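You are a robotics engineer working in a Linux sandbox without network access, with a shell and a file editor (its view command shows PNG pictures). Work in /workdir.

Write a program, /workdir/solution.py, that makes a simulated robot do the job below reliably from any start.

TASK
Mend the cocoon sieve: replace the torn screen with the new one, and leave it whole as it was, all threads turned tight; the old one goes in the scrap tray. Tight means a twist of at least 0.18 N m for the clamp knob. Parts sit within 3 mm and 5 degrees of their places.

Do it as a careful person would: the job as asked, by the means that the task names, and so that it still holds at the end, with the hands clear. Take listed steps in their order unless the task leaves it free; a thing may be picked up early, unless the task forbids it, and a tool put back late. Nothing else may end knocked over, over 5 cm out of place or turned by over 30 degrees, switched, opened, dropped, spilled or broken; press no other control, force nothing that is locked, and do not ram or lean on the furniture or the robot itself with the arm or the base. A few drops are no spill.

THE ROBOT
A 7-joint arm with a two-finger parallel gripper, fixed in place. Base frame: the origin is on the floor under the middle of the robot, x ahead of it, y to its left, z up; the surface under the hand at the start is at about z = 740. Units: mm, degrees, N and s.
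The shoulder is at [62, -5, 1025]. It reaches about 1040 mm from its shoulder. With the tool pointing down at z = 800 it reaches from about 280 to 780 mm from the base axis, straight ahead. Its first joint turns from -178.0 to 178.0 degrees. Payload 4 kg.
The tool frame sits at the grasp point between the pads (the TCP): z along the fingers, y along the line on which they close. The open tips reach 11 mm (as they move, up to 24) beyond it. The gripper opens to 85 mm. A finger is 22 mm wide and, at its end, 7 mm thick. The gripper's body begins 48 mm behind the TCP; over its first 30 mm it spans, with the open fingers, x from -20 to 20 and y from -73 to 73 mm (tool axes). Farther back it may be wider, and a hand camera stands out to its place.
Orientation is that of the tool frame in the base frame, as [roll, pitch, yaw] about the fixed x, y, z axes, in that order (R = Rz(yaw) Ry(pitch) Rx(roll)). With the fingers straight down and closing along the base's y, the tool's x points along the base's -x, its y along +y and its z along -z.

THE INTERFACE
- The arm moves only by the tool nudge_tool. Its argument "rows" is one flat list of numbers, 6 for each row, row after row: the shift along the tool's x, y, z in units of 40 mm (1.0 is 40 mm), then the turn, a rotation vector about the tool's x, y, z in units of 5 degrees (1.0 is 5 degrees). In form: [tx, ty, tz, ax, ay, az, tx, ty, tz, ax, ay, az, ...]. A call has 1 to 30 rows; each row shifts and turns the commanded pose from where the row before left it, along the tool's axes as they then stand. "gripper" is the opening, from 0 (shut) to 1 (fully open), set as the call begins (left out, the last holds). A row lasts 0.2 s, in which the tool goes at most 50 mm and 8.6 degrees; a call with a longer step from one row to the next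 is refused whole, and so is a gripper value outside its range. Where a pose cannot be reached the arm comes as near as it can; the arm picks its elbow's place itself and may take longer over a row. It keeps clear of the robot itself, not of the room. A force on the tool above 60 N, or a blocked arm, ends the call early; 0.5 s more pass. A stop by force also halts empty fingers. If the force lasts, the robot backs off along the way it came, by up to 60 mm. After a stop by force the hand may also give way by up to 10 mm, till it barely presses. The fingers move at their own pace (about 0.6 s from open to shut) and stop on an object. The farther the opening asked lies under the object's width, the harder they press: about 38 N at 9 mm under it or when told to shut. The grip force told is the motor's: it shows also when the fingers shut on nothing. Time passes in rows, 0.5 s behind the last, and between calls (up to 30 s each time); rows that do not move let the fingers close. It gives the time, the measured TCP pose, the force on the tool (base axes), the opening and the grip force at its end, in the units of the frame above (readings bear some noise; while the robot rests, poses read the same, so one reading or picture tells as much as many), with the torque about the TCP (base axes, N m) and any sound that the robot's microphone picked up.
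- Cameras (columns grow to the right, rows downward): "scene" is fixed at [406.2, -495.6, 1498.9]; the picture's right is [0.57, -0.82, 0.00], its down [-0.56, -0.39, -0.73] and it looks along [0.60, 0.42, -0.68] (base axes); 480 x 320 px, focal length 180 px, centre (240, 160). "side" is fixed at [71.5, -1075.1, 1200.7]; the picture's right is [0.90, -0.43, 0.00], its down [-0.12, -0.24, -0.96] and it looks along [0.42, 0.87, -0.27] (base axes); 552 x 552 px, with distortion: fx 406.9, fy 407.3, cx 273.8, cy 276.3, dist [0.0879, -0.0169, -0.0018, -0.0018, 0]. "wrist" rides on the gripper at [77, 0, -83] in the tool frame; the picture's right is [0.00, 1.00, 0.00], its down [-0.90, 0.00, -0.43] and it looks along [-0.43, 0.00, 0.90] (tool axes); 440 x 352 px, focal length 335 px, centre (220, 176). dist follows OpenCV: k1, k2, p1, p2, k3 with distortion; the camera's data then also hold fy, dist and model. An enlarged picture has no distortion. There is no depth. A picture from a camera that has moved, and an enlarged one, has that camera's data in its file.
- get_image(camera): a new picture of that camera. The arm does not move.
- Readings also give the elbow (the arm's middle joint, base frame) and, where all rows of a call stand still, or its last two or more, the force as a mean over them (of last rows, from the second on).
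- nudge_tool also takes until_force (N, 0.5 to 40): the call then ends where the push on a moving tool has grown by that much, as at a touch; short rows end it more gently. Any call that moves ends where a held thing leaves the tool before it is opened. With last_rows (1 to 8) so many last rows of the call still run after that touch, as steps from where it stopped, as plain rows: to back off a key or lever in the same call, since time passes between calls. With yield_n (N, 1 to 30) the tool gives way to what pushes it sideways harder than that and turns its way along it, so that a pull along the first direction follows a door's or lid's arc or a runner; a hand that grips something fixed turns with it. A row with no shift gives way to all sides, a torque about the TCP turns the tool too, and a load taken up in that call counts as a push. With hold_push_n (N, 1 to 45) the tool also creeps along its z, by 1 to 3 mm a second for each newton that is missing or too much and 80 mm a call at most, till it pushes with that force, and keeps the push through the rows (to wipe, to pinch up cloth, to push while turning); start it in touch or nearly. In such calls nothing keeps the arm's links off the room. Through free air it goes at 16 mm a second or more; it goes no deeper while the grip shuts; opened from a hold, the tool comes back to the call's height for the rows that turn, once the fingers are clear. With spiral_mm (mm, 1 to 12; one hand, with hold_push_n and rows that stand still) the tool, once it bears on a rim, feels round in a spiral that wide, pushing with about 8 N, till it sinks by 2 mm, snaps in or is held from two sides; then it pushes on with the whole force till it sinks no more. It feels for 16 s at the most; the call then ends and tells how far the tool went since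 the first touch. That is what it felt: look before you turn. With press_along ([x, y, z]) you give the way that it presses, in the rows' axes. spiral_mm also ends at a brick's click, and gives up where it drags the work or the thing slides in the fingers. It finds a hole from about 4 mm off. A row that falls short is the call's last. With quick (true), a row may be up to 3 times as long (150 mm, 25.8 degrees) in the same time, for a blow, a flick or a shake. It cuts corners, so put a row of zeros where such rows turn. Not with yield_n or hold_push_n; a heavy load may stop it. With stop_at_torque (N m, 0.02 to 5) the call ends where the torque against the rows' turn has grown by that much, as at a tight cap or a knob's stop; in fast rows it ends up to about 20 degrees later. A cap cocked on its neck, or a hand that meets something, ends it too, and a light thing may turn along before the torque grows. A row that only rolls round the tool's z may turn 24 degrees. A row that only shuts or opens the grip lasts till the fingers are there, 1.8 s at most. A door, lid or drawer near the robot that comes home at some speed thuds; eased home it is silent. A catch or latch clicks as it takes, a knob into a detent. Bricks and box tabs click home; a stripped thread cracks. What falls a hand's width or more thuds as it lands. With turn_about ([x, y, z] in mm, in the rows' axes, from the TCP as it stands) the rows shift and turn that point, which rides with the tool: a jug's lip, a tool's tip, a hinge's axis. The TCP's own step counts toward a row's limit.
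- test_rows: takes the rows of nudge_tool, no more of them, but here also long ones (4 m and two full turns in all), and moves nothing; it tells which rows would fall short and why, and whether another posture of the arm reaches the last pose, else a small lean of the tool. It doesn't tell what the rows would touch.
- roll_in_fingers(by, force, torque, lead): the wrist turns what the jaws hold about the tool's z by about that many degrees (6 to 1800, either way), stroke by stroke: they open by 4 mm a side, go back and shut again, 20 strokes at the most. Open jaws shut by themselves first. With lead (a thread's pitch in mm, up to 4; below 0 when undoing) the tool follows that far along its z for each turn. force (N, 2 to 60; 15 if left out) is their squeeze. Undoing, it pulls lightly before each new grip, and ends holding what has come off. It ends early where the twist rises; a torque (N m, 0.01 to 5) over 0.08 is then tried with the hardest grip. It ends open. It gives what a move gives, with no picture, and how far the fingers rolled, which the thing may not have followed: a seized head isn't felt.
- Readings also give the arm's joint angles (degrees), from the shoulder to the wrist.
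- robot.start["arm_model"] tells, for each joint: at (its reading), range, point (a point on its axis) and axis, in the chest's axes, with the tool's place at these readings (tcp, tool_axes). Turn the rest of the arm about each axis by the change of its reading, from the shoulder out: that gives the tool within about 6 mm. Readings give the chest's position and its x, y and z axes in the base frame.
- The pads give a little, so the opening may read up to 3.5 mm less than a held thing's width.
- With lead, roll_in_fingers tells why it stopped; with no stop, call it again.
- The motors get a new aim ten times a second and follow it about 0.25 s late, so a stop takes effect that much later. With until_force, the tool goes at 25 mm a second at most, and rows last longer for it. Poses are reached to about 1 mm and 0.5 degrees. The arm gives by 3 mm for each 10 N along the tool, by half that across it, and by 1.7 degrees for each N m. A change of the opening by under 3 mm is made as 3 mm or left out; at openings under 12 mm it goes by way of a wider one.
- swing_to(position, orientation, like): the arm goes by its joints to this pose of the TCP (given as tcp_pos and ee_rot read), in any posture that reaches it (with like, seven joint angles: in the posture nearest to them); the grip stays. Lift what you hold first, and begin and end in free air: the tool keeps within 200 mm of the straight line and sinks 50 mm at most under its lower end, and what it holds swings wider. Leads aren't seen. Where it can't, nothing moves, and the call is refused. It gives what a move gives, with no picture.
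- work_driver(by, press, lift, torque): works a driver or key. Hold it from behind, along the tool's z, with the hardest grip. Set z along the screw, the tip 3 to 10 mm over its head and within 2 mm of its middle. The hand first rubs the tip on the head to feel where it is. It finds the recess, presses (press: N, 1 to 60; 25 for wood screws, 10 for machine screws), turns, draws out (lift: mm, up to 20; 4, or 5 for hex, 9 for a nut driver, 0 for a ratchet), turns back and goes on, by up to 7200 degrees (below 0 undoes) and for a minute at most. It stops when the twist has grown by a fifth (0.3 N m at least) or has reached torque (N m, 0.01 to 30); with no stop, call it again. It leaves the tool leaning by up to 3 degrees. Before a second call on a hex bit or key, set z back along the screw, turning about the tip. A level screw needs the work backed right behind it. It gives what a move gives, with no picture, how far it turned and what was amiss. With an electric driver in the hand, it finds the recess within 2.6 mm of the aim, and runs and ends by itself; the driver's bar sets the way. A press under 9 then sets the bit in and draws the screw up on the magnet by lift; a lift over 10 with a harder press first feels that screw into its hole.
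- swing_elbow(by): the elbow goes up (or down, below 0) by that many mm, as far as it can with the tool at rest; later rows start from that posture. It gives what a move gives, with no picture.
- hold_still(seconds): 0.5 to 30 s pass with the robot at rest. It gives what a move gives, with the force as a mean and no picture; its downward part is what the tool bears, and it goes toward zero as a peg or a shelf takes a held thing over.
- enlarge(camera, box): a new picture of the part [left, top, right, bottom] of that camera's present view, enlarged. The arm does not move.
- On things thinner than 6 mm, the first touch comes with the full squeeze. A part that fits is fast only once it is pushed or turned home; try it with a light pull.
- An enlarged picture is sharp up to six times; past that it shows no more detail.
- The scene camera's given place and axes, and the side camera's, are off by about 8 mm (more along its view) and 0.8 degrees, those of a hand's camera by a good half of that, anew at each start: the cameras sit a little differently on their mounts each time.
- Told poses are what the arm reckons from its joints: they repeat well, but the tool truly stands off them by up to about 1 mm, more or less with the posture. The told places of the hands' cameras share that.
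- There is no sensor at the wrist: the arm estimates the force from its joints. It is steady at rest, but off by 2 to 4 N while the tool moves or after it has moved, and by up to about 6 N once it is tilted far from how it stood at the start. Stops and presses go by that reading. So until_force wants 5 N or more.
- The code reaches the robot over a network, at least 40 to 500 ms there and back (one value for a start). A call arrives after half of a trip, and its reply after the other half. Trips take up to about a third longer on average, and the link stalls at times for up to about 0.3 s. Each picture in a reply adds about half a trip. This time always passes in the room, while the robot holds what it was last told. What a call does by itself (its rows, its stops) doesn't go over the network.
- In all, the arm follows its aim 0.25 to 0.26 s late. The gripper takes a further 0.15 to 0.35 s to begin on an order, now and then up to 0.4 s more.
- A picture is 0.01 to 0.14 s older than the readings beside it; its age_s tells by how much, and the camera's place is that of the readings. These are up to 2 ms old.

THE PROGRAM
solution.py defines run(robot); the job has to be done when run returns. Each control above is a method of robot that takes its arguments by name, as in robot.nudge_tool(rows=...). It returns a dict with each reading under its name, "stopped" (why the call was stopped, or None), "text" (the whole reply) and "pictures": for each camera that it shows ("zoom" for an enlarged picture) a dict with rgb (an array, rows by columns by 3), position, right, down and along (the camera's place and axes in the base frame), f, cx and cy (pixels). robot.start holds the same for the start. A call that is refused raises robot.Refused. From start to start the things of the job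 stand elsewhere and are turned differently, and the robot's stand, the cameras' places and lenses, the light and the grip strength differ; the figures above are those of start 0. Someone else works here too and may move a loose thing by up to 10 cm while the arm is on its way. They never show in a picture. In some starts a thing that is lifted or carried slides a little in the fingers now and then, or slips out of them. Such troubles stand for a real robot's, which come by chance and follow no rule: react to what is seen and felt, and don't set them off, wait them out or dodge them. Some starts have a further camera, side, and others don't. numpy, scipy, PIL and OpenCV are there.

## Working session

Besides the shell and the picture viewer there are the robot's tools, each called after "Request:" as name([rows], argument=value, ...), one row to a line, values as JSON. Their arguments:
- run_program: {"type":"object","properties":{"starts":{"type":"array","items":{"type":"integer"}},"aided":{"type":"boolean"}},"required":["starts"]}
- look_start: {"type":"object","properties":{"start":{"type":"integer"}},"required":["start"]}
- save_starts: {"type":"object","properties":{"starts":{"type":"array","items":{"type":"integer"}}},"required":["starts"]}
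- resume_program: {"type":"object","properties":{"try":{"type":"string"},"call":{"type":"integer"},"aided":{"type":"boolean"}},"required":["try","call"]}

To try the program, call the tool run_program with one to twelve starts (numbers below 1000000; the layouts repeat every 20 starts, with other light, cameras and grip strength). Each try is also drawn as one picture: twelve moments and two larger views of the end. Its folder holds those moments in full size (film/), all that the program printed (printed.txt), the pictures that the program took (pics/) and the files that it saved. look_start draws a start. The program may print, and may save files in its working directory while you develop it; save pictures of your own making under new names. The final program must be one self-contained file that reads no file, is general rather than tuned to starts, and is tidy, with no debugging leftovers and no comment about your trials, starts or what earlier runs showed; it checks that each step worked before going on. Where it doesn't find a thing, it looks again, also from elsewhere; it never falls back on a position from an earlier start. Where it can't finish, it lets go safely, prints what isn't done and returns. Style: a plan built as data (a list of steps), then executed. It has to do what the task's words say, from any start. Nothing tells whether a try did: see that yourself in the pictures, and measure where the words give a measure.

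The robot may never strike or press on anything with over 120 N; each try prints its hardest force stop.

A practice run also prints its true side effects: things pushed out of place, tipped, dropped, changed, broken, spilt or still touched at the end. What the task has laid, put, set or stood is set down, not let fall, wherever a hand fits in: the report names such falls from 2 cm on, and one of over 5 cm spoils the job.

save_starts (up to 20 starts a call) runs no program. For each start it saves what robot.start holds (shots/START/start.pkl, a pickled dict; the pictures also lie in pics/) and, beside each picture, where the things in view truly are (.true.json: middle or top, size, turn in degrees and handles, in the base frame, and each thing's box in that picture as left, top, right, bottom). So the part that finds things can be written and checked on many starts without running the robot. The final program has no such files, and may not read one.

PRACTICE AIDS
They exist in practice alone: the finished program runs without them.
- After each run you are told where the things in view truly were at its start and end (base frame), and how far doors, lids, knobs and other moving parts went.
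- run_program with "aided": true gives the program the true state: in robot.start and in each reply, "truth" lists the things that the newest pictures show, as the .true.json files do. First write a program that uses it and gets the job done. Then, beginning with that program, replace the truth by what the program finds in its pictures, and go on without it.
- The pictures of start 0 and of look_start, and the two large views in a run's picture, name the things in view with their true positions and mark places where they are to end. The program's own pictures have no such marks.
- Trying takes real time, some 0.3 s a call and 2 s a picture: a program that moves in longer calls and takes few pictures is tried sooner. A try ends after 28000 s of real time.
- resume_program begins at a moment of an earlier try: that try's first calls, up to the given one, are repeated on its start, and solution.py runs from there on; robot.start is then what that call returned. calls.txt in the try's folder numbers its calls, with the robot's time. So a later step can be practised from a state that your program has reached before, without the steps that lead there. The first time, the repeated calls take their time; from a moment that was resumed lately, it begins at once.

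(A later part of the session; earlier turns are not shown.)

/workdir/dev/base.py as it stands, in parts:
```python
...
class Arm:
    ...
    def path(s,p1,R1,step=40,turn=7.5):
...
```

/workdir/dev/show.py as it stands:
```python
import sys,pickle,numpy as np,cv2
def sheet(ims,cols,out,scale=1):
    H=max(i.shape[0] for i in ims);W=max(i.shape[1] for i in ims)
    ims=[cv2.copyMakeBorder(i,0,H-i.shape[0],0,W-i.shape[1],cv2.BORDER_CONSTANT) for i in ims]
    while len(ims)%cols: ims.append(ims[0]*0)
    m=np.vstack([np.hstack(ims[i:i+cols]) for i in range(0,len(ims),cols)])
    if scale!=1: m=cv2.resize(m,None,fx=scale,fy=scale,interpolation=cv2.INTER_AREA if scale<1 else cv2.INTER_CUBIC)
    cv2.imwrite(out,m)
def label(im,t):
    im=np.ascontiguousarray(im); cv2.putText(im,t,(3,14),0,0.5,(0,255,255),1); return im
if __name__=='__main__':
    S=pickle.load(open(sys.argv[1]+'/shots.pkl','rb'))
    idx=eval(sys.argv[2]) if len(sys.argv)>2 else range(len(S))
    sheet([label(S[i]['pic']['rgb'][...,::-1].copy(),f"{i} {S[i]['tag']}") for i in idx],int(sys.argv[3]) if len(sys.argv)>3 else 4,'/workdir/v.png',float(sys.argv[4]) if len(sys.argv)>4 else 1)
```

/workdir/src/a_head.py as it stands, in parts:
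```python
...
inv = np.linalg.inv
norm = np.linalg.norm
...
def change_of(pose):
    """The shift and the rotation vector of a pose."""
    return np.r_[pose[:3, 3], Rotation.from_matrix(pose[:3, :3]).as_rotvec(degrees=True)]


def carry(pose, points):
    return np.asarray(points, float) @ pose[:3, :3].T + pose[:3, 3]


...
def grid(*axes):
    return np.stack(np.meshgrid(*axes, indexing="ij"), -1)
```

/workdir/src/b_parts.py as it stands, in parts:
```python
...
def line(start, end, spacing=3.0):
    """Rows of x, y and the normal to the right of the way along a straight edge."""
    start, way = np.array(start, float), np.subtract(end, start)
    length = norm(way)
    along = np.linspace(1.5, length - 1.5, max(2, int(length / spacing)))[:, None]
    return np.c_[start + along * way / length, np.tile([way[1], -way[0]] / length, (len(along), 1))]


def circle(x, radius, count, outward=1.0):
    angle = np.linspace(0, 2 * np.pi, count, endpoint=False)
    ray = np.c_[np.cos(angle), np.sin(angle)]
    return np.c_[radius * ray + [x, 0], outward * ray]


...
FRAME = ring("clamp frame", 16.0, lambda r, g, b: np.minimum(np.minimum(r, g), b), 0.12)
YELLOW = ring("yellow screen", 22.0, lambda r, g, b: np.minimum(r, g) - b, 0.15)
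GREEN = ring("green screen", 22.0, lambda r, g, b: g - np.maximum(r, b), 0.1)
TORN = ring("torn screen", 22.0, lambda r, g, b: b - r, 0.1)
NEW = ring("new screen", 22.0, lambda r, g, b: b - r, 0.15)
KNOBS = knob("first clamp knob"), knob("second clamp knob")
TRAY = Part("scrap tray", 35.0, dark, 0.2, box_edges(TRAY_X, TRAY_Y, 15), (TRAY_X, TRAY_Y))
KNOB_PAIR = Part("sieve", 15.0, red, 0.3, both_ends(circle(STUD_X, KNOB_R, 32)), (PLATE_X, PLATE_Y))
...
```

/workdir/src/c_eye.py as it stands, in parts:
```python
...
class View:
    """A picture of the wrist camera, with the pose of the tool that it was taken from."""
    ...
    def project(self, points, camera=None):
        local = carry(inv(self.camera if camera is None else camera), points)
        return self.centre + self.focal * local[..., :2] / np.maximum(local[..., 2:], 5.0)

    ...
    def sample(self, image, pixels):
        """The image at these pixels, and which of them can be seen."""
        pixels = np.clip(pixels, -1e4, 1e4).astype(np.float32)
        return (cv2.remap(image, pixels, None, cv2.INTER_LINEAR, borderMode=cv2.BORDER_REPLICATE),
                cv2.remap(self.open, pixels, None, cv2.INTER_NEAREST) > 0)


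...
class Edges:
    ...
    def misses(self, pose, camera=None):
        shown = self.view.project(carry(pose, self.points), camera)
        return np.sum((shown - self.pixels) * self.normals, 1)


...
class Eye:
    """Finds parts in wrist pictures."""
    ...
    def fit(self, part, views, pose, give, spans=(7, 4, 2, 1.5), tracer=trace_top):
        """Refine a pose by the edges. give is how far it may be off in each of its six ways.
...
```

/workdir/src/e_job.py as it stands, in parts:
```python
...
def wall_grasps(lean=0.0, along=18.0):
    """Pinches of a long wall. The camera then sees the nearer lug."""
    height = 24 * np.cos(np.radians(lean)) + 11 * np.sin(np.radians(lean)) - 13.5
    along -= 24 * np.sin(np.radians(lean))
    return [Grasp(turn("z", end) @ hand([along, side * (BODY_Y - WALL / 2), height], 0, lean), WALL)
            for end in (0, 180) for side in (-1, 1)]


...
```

```bash
cd /workdir; tail -n 22 runs/008_start5/log.txt | cut -c1-240 | head -n 14; ls runs/008_start5/pics | tail -n 5; ls runs/008_start0/pics | wc -l; grep -n "pic\|====\|fit\|slid" runs/008_start0/log.txt | sed -n '32,200p' | cut -c1-150 | grep -v "spot"
```

```text
#65 t178.0 travel<set_down<park  {'n': 13, 'sum': [107.8, 61.9, 118.1, 0.6, 0.3, 60.0]} [545.0, 26.5, 796.1] [-179.6, 0.2, 88.3] F [-1.9, -2.1, 1.1] M [0.22, -0.3, 0.1] w 28.1 J [-26, 53, -49, 96, 48, 55, 46]  
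#66 pic12 look<check_hold<g<set_down  TRUTH clamp knob 545.0 24.0 776.0 122.0 0
      fit first clamp knob [544.55  24.85 784.02] yaw -91.75 tilt [-0.32 -0.26] q 0.14
      check_hold slid [ 1.58 -0.48 -1.15 -0.   -0.    0.  ]
#67 t180.1 set_down<park  {'until_force': 6.0, 'n': 7, 'sum': [-0.8, 1.7, 26.0, -0.4, 0.2, 0.1]} [547.3, 24.8, 771.0] [-179.9, 0.1, 88.1] F [-2.3, -1.5, -0.4] M [0.19, -0.47, 0.1] w 28.1 J [-25, 55, -47, 96, 50, 52, 45]  
#68 t182.1 set_down<park  {'until_force': 5, 'n': 6, 'sum': [0.7, -0.8, 5.0, -0.1, 0.1, -0.1]} [546.1, 25.2, 767.4] [-179.9, 0.1, 88.0] F [-0.5, -0.9, 2.0] M [0.1, -0.34, 0.02] w 28.1 J [-24, 55, -47, 96, 50, 52, 45] STOP stopped in row 6: 
#69 t183.3 let_go<set_down<park  {'gripper': 44, 'n': 1, 'sum': [0.0, 0.0, 0.0, 0.0, 0.0, 0.0]} [546.1, 25.2, 767.4] [-179.9, 0.1, 88.0] F [-0.6, -1.0, 1.8] M [0.12, -0.35, 0.02] w 43.7 J [-24, 55, -47, 96, 50, 52, 45]  
#70 t184.2 let_go<set_down<park  {'n': 2, 'sum': [-0.1, -0.1, -30.0, 0.0, 0.0, 0.0]} [545.7, 25.6, 797.6] [-179.9, 0.1, 88.0] F [0.1, -0.4, -0.7] M [0.18, -0.12, 0.11] w 43.7 J [-26, 52, -49, 96, 47, 55, 47]  
==== step 5 after call 70 unscrew ['second clamp knob']
#71 t190.8 travel<unscrew  {'gripper': 44, 'n': 30, 'sum': [-71.7, 97.0, -147.3, 0.2, 0.3, 207.3]} [414.5, -108.9, 943.8] [-179.6, 0.5, -119.2] F [-0.8, -1.1, 1.4] M [0.1, -0.27, 0.03] w 43.7 J [-26, 16, -11, 109, 3, 55, -105]  
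#72 t193.2 travel<unscrew  {'gripper': 44, 'n': 9, 'sum': [49.8, 5.6, 13.0, 0.0, 0.1, 63.8]} [368.0, -132.1, 930.0] [179.7, 0.2, 177.0] F [-2.7, -1.5, 0.3] M [0.26, -0.49, 0.11] w 43.7 J [-21, 12, 3, 117, -1, 51, -158]  
#73 pic13 look<unscrew  TRUTH clamp knob 546.0 23.0 747.0 122.0 0
      spot second clamp knob [ 367.95 -131.21  880.9 ] yaw 0.00 tilt [0. 0.] s 0.80
      fit second clamp knob [ 368.57 -131.37  881.22] yaw -0.00 tilt [-0.   -0.01] q 0.54
086_wrist.png
089_wrist.json
089_wrist.png
097_wrist.json
097_wrist.png
102
138:      fit second clamp knob [291.36   0.73 902.17] yaw -11.08 tilt [0.1  0.21] q 0.13
139:      check_hold slid [-0.26  0.28 -0.63 -0.    0.    0.  ]
140:==== step 6 after call 111 park ['second clamp knob']
142:#113 pic15 look<check_hold<g<set_down  TRUTH clamp knob 258.0 156.0 777.0 167.0 1
143:      fit second clamp knob [257.43 155.45 783.99] yaw -55.99 tilt [ 0.04 -0.22] q 0.17
144:      check_hold slid [-0.04 -0.07 -1.19 -0.   -0.    0.  ]
149:==== step 7 after call 117 take_off ['clamp frame']
151:#119 pic16 look<take_off  TRUTH clamp knob 258.0 157.0 747.0 167.0 0
153:      fit clamp frame [371.8   46.62 866.48] yaw 29.01 tilt [0.04 0.05] q 0.97
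157:#123 pic17 look<check_hold<g<take_off  TRUTH clamp frame 372.0 47.0 858.0 -151.0 0
158:      fit clamp frame [371.75  47.11 866.14] yaw 28.68 tilt [ 1.13 -0.5 ] q 0.91
159:      check_hold slid [ 0.53  0.19  0.2   1.17 -0.61 -0.32]
161:#125 pic18 look<check_hold<g<take_off  TRUTH clamp frame 372.0 46.0 892.0 -151.0 0
162:      fit clamp frame [371.63  47.03 898.26] yaw 28.42 tilt [ 1.94 -2.28] q 0.82
163:      check_hold slid [ 0.65  0.41 -2.25  2.07 -2.32 -0.53]
165:#127 pic19 look  TRUTH clamp frame 298.0 149.0 926.0 -151.0 0
167:#129 pic20 look  TRUTH clamp frame 298.0 148.0 976.0 -151.0 0
168:==== step 8 after call 129 park ['clamp frame']
170:#131 pic21 look<check_hold<g<set_down  TRUTH clamp frame 367.0 251.0 779.0 -136.0 3
171:      fit clamp frame [366.2  252.42 786.3 ] yaw 43.26 tilt [-0.49  0.84] q 0.92
172:      check_hold slid [ 0.77  0.34 -1.12  1.8  -1.63 -0.56]
177:==== step 9 after call 135 take_off ['yellow screen']
179:#137 pic22 look<take_off  TRUTH clamp frame 366.0 252.0 748.0 -136.0 0
181:      fit yellow screen [372.17  46.46 849.95] yaw 29.00 tilt [ 0.05 -0.04] q 0.97
185:#141 pic23 look<check_hold<g<take_off  
186:      fit yellow screen [372.39  46.29 850.11] yaw 28.74 tilt [0.08 0.02] q 0.91
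187:      check_hold slid [ 0.41 -0.25 -0.13 -0.08  0.2  -0.  ]
189:#143 pic24 look<check_hold<g<take_off  TRUTH yellow screen 372.0 47.0 895.0 -151.0 0
190:      fit yellow screen [371.96  46.63 904.65] yaw 28.42 tilt [ 2.24 -1.35] q 1.00
191:      check_hold slid [ 0.46  0.12 -1.67  2.13 -1.07 -0.32]
193:#145 pic25 look  TRUTH yellow screen 300.0 149.0 922.0 -151.0 0
195:#147 pic26 look  TRUTH yellow screen 299.0 148.0 973.0 -151.0 0
197:#149 pic27 look  TRUTH yellow screen 333.0 139.0 922.0 -151.0 0
198:#150 pic28  {'camera': 'wrist', 'box': [277, 18, 357, 82]} TRUTH yellow screen 333.0 140.0 922.0 -151.0 0
199:==== step 10 after call 150 park ['yellow screen']
201:#152 pic29 look<check_hold<g<set_down  TRUTH yellow screen 378.0 -145.0 782.0 -152.0 3
202:      fit yellow screen [ 378.12 -144.14  792.64] yaw 28.01 tilt [-1.19  0.5 ] q 1.00
203:      check_hold slid [ 0.63  0.1  -1.11  1.02 -0.66 -0.4 ]
208:==== step 11 after call 156 take_off ['green screen']
210:#158 pic30 look<take_off  TRUTH yellow screen 378.0 -144.0 751.0 -151.0 0
212:      fit green screen [372.25  46.37 828.01] yaw 28.90 tilt [-0.02 -0.04] q 0.94
216:#162 pic31 look<check_hold<g<take_off  TRUTH green screen 373.0 47.0 817.0 -151.0 0
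217:      fit green screen [372.32  46.68 827.38] yaw 28.66 tilt [-0.55 -0.22] q 0.95
218:      check_hold slid [ 0.76 -0.05 -1.15 -0.68 -0.11 -0.06]
220:#164 pic32 look<check_hold<g<take_off  TRUTH green screen 373.0 47.0 895.0 -151.0 0
221:      fit green screen [372.75  47.22 904.08] yaw 28.36 tilt [ 0.82 -1.4 ] q 0.98
222:      check_hold slid [ 0.88  0.15 -2.32  0.77 -1.26 -0.34]
224:#166 pic33 look  TRUTH green screen 299.0 149.0 922.0 -151.0 0
226:#168 pic34 look  TRUTH green screen 301.0 150.0 973.0 -151.0 0
227:==== step 12 after call 168 park ['green screen']
229:#170 pic35 look<check_hold<g<set_down  TRUTH green screen 439.0 -277.0 781.0 -151.0 2
230:      fit green screen [ 439.28 -275.86  790.35] yaw 28.20 tilt [ 0.19 -0.25] q 1.00
231:      check_hold slid [ 0.98  0.14 -2.63  0.95 -1.49 -0.39]
236:==== step 13 after call 174 take_off ['torn screen']
238:#176 pic36 look<take_off  TRUTH green screen 438.0 -277.0 751.0 -151.0 0
240:      fit torn screen [371.81  46.38 805.72] yaw 28.98 tilt [0.06 0.01] q 0.94
244:#180 pic37 look<check_hold<g<take_off  
245:      fit torn screen [372.4   46.18 805.72] yaw 29.03 tilt [-0.5   0.09] q 0.93
246:      check_hold slid [ 0.69 -0.12 -0.75 -0.65 -0.    0.01]
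248:#182 pic38 look<check_hold<g<take_off  TRUTH torn screen 372.0 46.0 895.0 -151.0 0
249:      fit torn screen [372.14  46.15 906.68] yaw 28.69 tilt [ 0.33 -0.04] q 0.94
250:      check_hold slid [ 0.96  0.08 -0.29  0.24 -0.1  -0.26]
252:#184 pic39 look  TRUTH torn screen 298.0 148.0 923.0 -151.0 0
254:#186 pic40 look  TRUTH torn screen 299.0 147.0 973.0 -151.0 0
256:#188 pic41 look  TRUTH torn screen 333.0 138.0 922.0 -151.0 0
257:#189 pic42  {'camera': 'wrist', 'box': [276, 14, 356, 78]} 
258:==== step 14 after call 189 scrap ['torn screen']
260:#191 pic43 look<check_hold<g<set_down  TRUTH torn screen 619.0 9.0 785.0 -99.0 0
261:      fit torn screen [618.69   9.9  795.74] yaw 80.89 tilt [ 0.13 -0.18] q 0.99
262:      check_hold slid [ 0.96 -0.03 -0.37  0.17 -0.27 -0.31]
267:#196 pic44 look  TRUTH torn screen 619.0 10.0 755.0 -99.0 0
269:#198 pic45 look  
271:#200 pic46 look  
272:#201 pic47   
```

View /workdir/runs/008_start0/film.png

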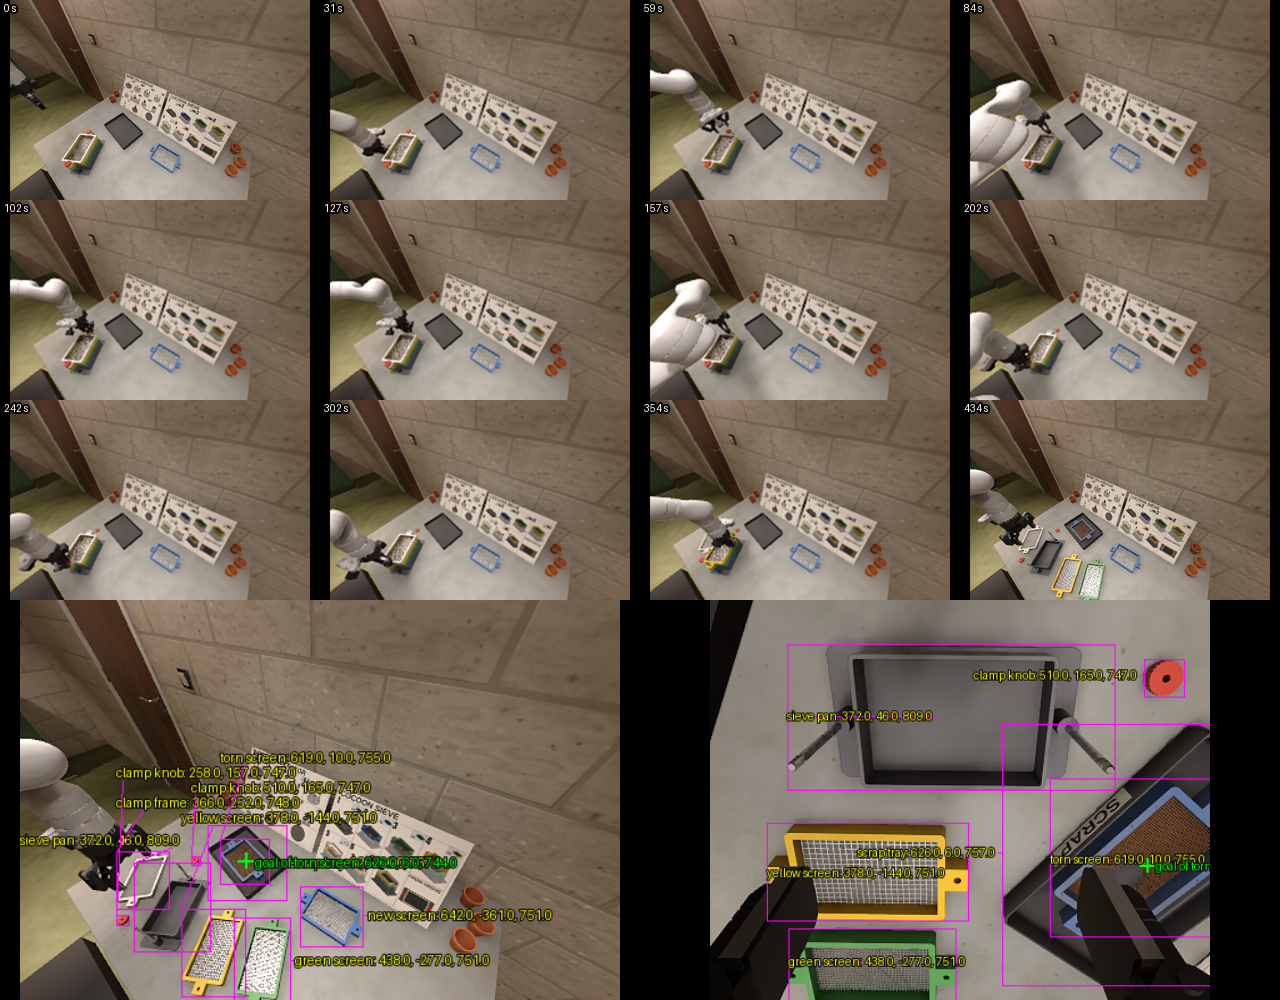

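```bash
cd /workdir; cat > dev/pics.py <<'E'
import sys,glob,json,pickle,numpy as np,cv2
sys.path.insert(0,'/workdir/dev')
from show import sheet,label
def load(run):
    M=pickle.load(open(f'/workdir/runs/{run}/meta.pkl','rb'))['meta']
    files=sorted(glob.glob(f'/workdir/runs/{run}/pics/*.png'))
    return M,files
if __name__=='__main__':
    M,f=load(sys.argv[1]); print(len(M),len(f),[x.split('/')[-1] for x in f[:6]],[x.split('/')[-1] for x in f[-8:]])
    print([m['n'] for m in M])
E
python3 dev/pics.py 008_start0; cat dev/base.py | head -60; cat dev/t1.py | head -40
```

```text
48 51 ['000_scene.png', '000_side.png', '000_wrist.png', '002_wrist.png', '005_wrist.png', '007_wrist.png'] ['224_wrist.png', '226_wrist.png', '227_zoom.png', '229_wrist.png', '234_wrist.png', '236_wrist.png', '238_wrist.png', '239_side.png']
[2, 4, 6, 8, 10, 12, 17, 19, 21, 23, 26, 64, 66, 73, 111, 113, 119, 123, 125, 127, 129, 131, 137, 141, 143, 145, 147, 149, 150, 152, 158, 162, 164, 166, 168, 170, 176, 180, 182, 184, 186, 188, 189, 191, 196, 198, 200, 201]
import numpy as np, cv2, pickle
from scipy.spatial.transform import Rotation as Rot
def wrap(a): return (a+180)%360-180
def pose(r):
    return np.array(r['tcp_pos'],float), Rot.from_euler('xyz',r['ee_rot'],degrees=True).as_matrix()
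def Rz(a): return Rot.from_euler('z',a,degrees=True).as_matrix()
def Ry(a): return Rot.from_euler('y',a,degrees=True).as_matrix()
def down(yaw,tilt=0):
    # yaw: heading of the tool's -x
    return Rz(yaw)@np.diag([-1.,1,-1])@Ry(tilt)
def az(p): return np.degrees(np.arctan2(p[1],p[0]-60))
def rows_of(poses):
    rows=[]
    for (p0,R0),(p1,R1) in zip(poses,poses[1:]):
        rows.append(list(R0.T@(p1-p0)/40)+list(np.degrees(Rot.from_matrix(R0.T@R1).as_rotvec())/5))
    return rows
class Arm:
    def __init__(s,robot):
        s.r=robot; s.last=robot.start; s.p,s.R=pose(s.last)
    def sync(s): s.p,s.R=pose(s.last)
    def path(s,p1,R1,step=40,turn=7.5):
        p0,R0=s.p,s.R
        D=Rot.from_matrix(R1@R0.T).as_quat()
        tw=wrap(np.degrees(2*np.arctan2(D[2],D[3])))
        q7=s.last['joint angles'][6]+tw-wrap(az(p1)-az(p0))
        if q7>180: tw-=360
        if q7<-180: tw+=360
        rv=Rot.from_matrix(R0.T@Rz(-tw)@R1).as_rotvec()
        n=int(max(1,np.ceil(np.linalg.norm(p1-p0)/step),np.ceil(np.hypot(tw,np.degrees(np.linalg.norm(rv)))/turn)))
        return [(p0+(p1-p0)*t,Rz(tw*t)@R0@Rot.from_rotvec(rv*t).as_matrix()) for t in np.linspace(0,1,n+1)]
    def go(s,p=None,R=None,step=40,still=0,**kw):
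        if R is None: R=s.R
        if p is None: p=s.p
        p=np.array(p,float); s.sync()
        rows=rows_of(s.path(p,R,step))+[[0]*6]*still
        s.p,s.R=p,R
        for i in range(0,len(rows),30):
            s.last=s.r.nudge_tool(rows=[float(v) for r in rows[i:i+30] for v in r],**kw)
            if s.last['stopped']: s.sync(); break
        s.show('go',np.round(p,1),np.round(Rot.from_matrix(R).as_euler('xyz',degrees=True),1))
        return s.last
    def call(s,name,**kw):
        s.last=getattr(s.r,name)(**kw); s.show(name,kw); return s.last
    def show(s,*a):
        l=s.last
        extra=[x for x in l['text'].split('\n') if not x.startswith(('time','tcp_pos','ee_rot','force:','moment','width','grasp_f','joint','elbow','chest'))]
        print(*a,'|t',l['time'],l['tcp_pos'],l['ee_rot'],'F',l['force'],'M',l['moment'],'w',l['width'],l['grasp_force'],'J',l['joint angles'],l['stopped'],extra)
    def truth(s,*names):
        r=s.r.get_image(camera='scene')
        for t in r['truth']:
            if any(n in t['name'] for n in names): print('   T',t['name'],t.get('centre'),t['yaw'],t.get('tilt'),t.get('foot_top_z'))
        return r['truth']
    def snap(s,tag,box=None):
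        r=s.r.get_image(camera='wrist') if box is None else s.r.enlarge(camera='wrist',box=box)
        pic=list(r['pictures'].values())[0]
        s.shots=getattr(s,'shots',[])+[dict(tag=tag,pic=pic,pose=pose(s.last),truth=r.get('truth'),width=s.last['width'],J=s.last['joint angles'],box=box)]
        pickle.dump(s.shots,open('shots.pkl','wb'))
        return pic
import sys,pickle,glob,time
sys.path.insert(0,'dev')
from show import sheet,label
exec(''.join(open(f).read() for f in sorted(glob.glob('src/[abc]_*.py'))))
np.set_printoptions(precision=2,suppress=True,linewidth=200)
def draw(view,part,pose,k=2,tracer=trace_top):
    im=cv2.resize(view.rgb[...,::-1].astype(np.uint8),None,fx=k,fy=k,interpolation=cv2.INTER_CUBIC)
    im[cv2.resize(view.open,None,fx=k,fy=k,interpolation=cv2.INTER_NEAREST)==0,2]=90
    e=tracer(view,part,pose,1.5)
    for p,m in zip(e.pixels,e.misses(pose)):
        cv2.circle(im,tuple(int(v) for v in (p+.5)*k),1,(0,255,0) if abs(m)<.5 else (0,0,255),-1)
    return im
if __name__=='__main__':
  ims=[]
  for d in sorted(glob.glob('runs/005_*')):
    S=pickle.load(open(d+'/shots.pkl','rb'));eye=Eye();eye.frame_height=866
    V=[View(eye,s['pic'],s['width']) for s in S]
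    eye.table_colour=np.median(np.vstack([v.rgb[v.open>0] for v in V[:3]]),0)
    T={t['name']:t for s in S for t in s['truth']}
    poses=[];t0=time.time()
    for v in V[3:7]:
        c=np.array(T['clamp frame']['centre'][:2]);ax=np.arange(-140,140,2.)
        pl=grid(c[0]+ax,c[1]+ax);yaws=T['clamp frame']['yaw']+np.arange(-9,10,3)
        sc=eye.scores(FRAME,[v],pl,866,yaws);i=np.unravel_index(sc.argmax(),sc.shape)
        p,q=eye.fit(FRAME,[v],flat(*pl[i[1:]],866,yaws[i[0]]),np.array([5,5,6,.5,.5,3]))
        poses.append(p);print('  ',round(sc.max(),2),p[:3,3],round(yaw_of(p),2),round(q,2))
        if d.endswith('t0'): ims.append(draw(v,FRAME,p))
    P=eye.calibrate(V[3:7],poses)
    print(d,eye.table_colour,'frame',P[:3,3],round(yaw_of(P),2),T['clamp frame']['centre'],T['clamp frame']['yaw'],'mount',change_of(inv(MOUNT)@eye.mount),'slack',abs(eye.slack).max(0),round(time.time()-t0,1))
    for v in V[3:7]:
        p,q=eye.fit(FRAME,[v],P,np.array([5,5,6,.0,.0,3]));print('     ',change_of(inv(P)@p),round(q,2))
    if d.endswith('t0'):
        for v in V[7:9]+V[10:]:
            p0=flat(642,-361,762 if v not in V[14:] else 811,-86)
            p,q=eye.fit(NEW,[v],p0,np.array([5,5,6,1,1,3]));print('  new',change_of(inv(p0)@p),round(q,2),change_of(inv(v.tool@turn('x',180))@p))
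        ims+=[draw(v,NEW,p),draw(V[7],NEW,eye.fit(NEW,[V[7]],flat(642,-361,762,-86),np.array([5,5,6,1,1,3]))[0])]
  sheet(ims,2,'v.png')
```

```bash
cd /workdir; cat > dev/pics.py <<'E'
import sys,glob,json,pickle,numpy as np,cv2,time
sys.path.insert(0,'/workdir/dev')
from show import sheet,label
exec(''.join(open(f).read() for f in sorted(glob.glob('/workdir/src/*.py'))))
np.set_printoptions(precision=2,suppress=True,linewidth=200)
class Run:
    def __init__(s,run):
        s.M=pickle.load(open(f'/workdir/runs/{run}/meta.pkl','rb'))['meta']
        f=sorted(glob.glob(f'/workdir/runs/{run}/pics/*.png'),key=lambda x:int(x.split('/')[-1].split('_')[0]))
        s.files=f[-len(s.M):] if s.M else []
    def bgr(s,i): return cv2.imread(s.files[i])
    def pic(s,i):
        d=json.load(open(s.files[i][:-4]+'.json')); d['rgb']=s.bgr(i)[...,::-1]; return d
    def view(s,i,eye=None):
        m=s.M[i]
        if eye is None: eye=Eye(); eye.mount=m['mount']; eye.table_colour=m['colour']
        return View(eye,s.pic(i),m['opening'])
if __name__=='__main__':
    ims=[]
    for a in sys.argv[3:]:
        r,idx=a.split(':');R=Run(r)
        ims+=[label(R.bgr(i),f"{r[4:]} {i} {R.M[i]['tag'][:30]}") for i in eval('['+idx+']')]
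    sheet(ims,int(sys.argv[1]),'/workdir/v.png',float(sys.argv[2]))
E
python3 dev/pics.py 4 1 008_start0:19,25,27,28,39,40,41,42,18,45,46,44; cat runs/008_start0/pics/226_wrist.json | head -c 600
```

```text
{"position": [439.5, 139.4, 1026.3], "right": [0.4835, -0.8754, 0.0024], "down": [-0.7901, -0.4353, 0.4315], "along": [-0.3767, -0.2106, -0.9021], "f": 334.9, "cx": 220.0, "cy": 176.0, "age_s": 0.03}
```

View /workdir/v.png

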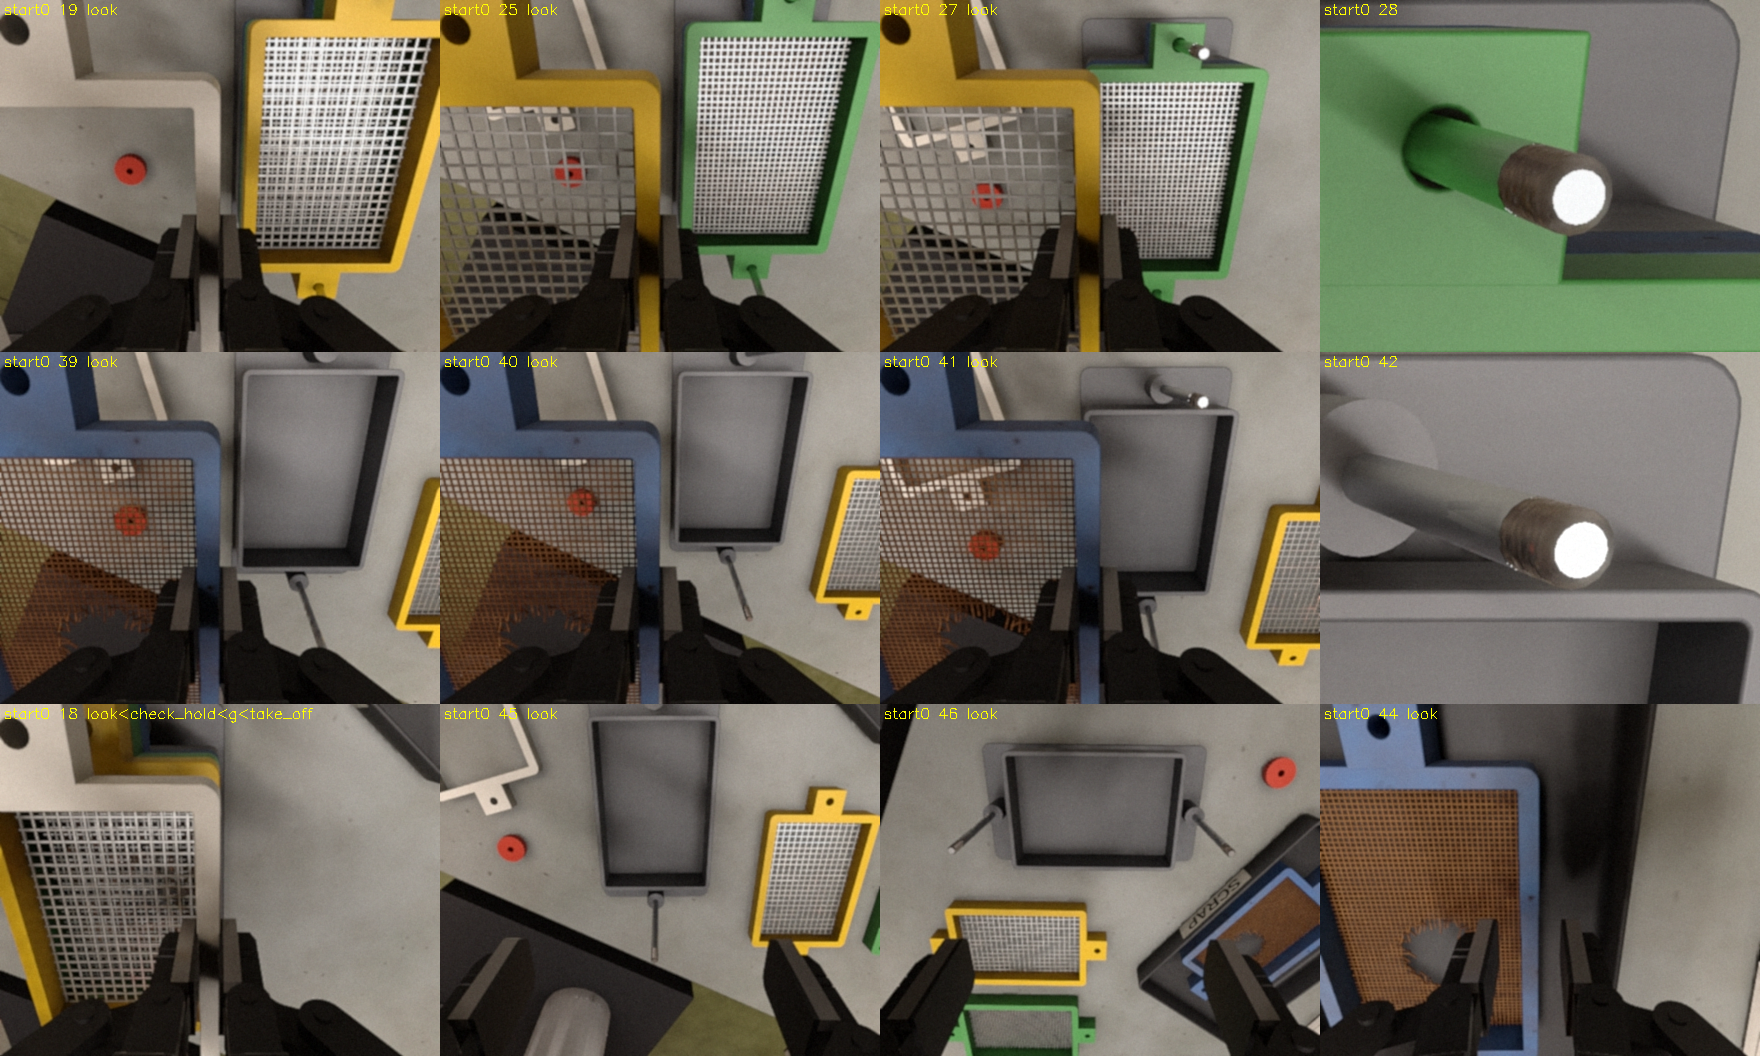

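```bash
cd /workdir; cat > dev/t3.py <<'E'
from pics import *
ims=[]
for run,idx in (('008_start0',(45,46,41)),('008_start9',(46,47,42)),('008_start18',(45,46,41))):
    R=Run(run)
    for i in idx:
        v=R.view(i);m=R.M[i]
        ax=np.arange(-120,120,.4);ay=np.arange(-70,70,.4)
        g=grid(ay,ax)[...,::-1]
        P=carry(m['pan'],np.dstack([g,np.full(g.shape[:2],44.)]))
        im,_=v.sample(v.rgb,v.project(P));im=np.ascontiguousarray(im[...,::-1]).astype(np.uint8)
        for x in(-80,80,-77,77):
            for y in (-20,20): cv2.line(im,(int((x+120)/.4),int((y+70-3)/.4)),(int((x+120)/.4),int((y+70+3)/.4)),(0,0,255),1)
        for y in(-55,55,-52,52):
            for x in (-30,30): cv2.line(im,(int((x+120-3)/.4),int((y+70)/.4)),(int((x+120+3)/.4),int((y+70)/.4)),(0,0,255),1)
        for x in (-93,93): cv2.circle(im,(int((x+120)/.4),175),int(8/.4),(0,0,255),1)
        ims.append(label(im,f'{run} {i}'))
sheet(ims,3,'/workdir/v.png')
E
cd dev; python3 t3.py
```

```text
(no output)
```

View /workdir/v.png

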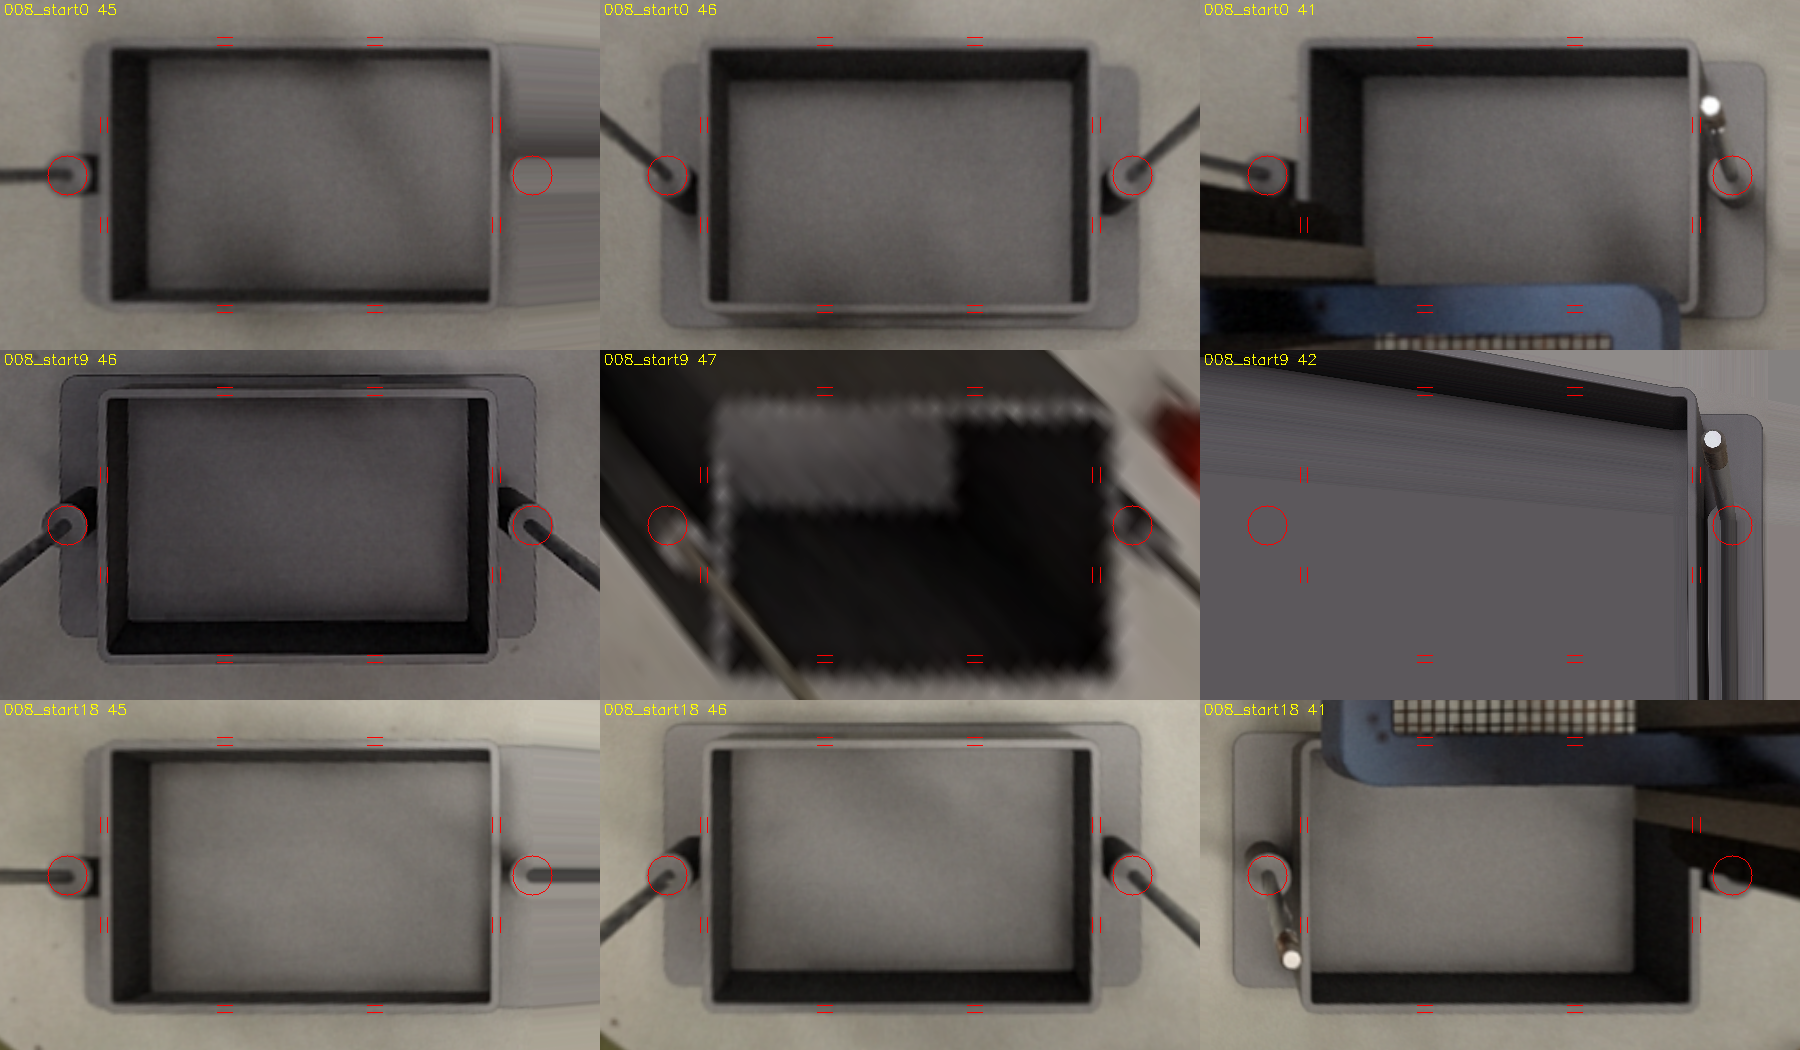

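```bash
cd /workdir; cat >> dev/pics.py <<'E'
def draw(view,part,pose,k=2,tracer=None,span=3):
    im=cv2.resize(view.rgb[...,::-1].astype(np.uint8),None,fx=k,fy=k,interpolation=cv2.INTER_CUBIC)
    im[cv2.resize(view.open,None,fx=k,fy=k,interpolation=cv2.INTER_NEAREST)==0,2]=90
    e=(tracer or trace_top)(view,part,pose,span)
    for p in view.project(carry(pose,e.points)): cv2.circle(im,tuple(int(v) for v in (p+.5)*k),1,(255,0,255),-1)
    for p,m in zip(e.pixels,e.misses(pose)):
        cv2.circle(im,tuple(int(v) for v in (p+.5)*k),1,(0,255,0) if abs(m)<.5 else (0,0,255),-1)
    return im
PARTS = {p.name: p for p in (FRAME, YELLOW, GREEN, TORN, NEW, TRAY, KNOB_PAIR, *KNOBS)}
E
python3 - <<'E'
s=open('/workdir/dev/pics.py').read()
a,b=s.split("if __name__=='__main__':")
i=b.index('def draw')
open('/workdir/dev/pics.py','w').write(a+b[i:]+"if __name__=='__main__':"+b[:i])
E
cat > dev/t4.py <<'E'
from pics import *
ims=[]
for run,idx in (('008_start0',(18,24,25,32)),):
    R=Run(run)
    for i in idx:
        v=R.view(i);m=R.M[i];part=PARTS[m['held']]
        g=min(wall_grasps(),key=lambda g:norm(change_of(g.tool@m['in_hand'])))
        p,q=v.eye.fit(part,[v],v.tool@inv(g.tool),np.array([3,1,0,0,0,.5]),(8,4,2,1.5))
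        print(i,change_of(g.tool@inv(v.tool)@p),q)
        ims.append(label(draw(v,part,p),f'{run} {i}'))
sheet(ims,2,'/workdir/v.png')
E
cd dev; python3 t4.py
```

```text
18 [ 0.41 -0.12  0.    0.    0.   -0.  ] 0.8669950738916257
24 [ 0.58 -0.32  0.   -0.   -0.   -0.08] 0.9416058394160584
25 [ 0.75  0.08  0.   -0.   -0.   -0.38] 0.9507389162561576
32 [ 1.04  0.01  0.   -0.   -0.   -0.33] 0.9507389162561576
```

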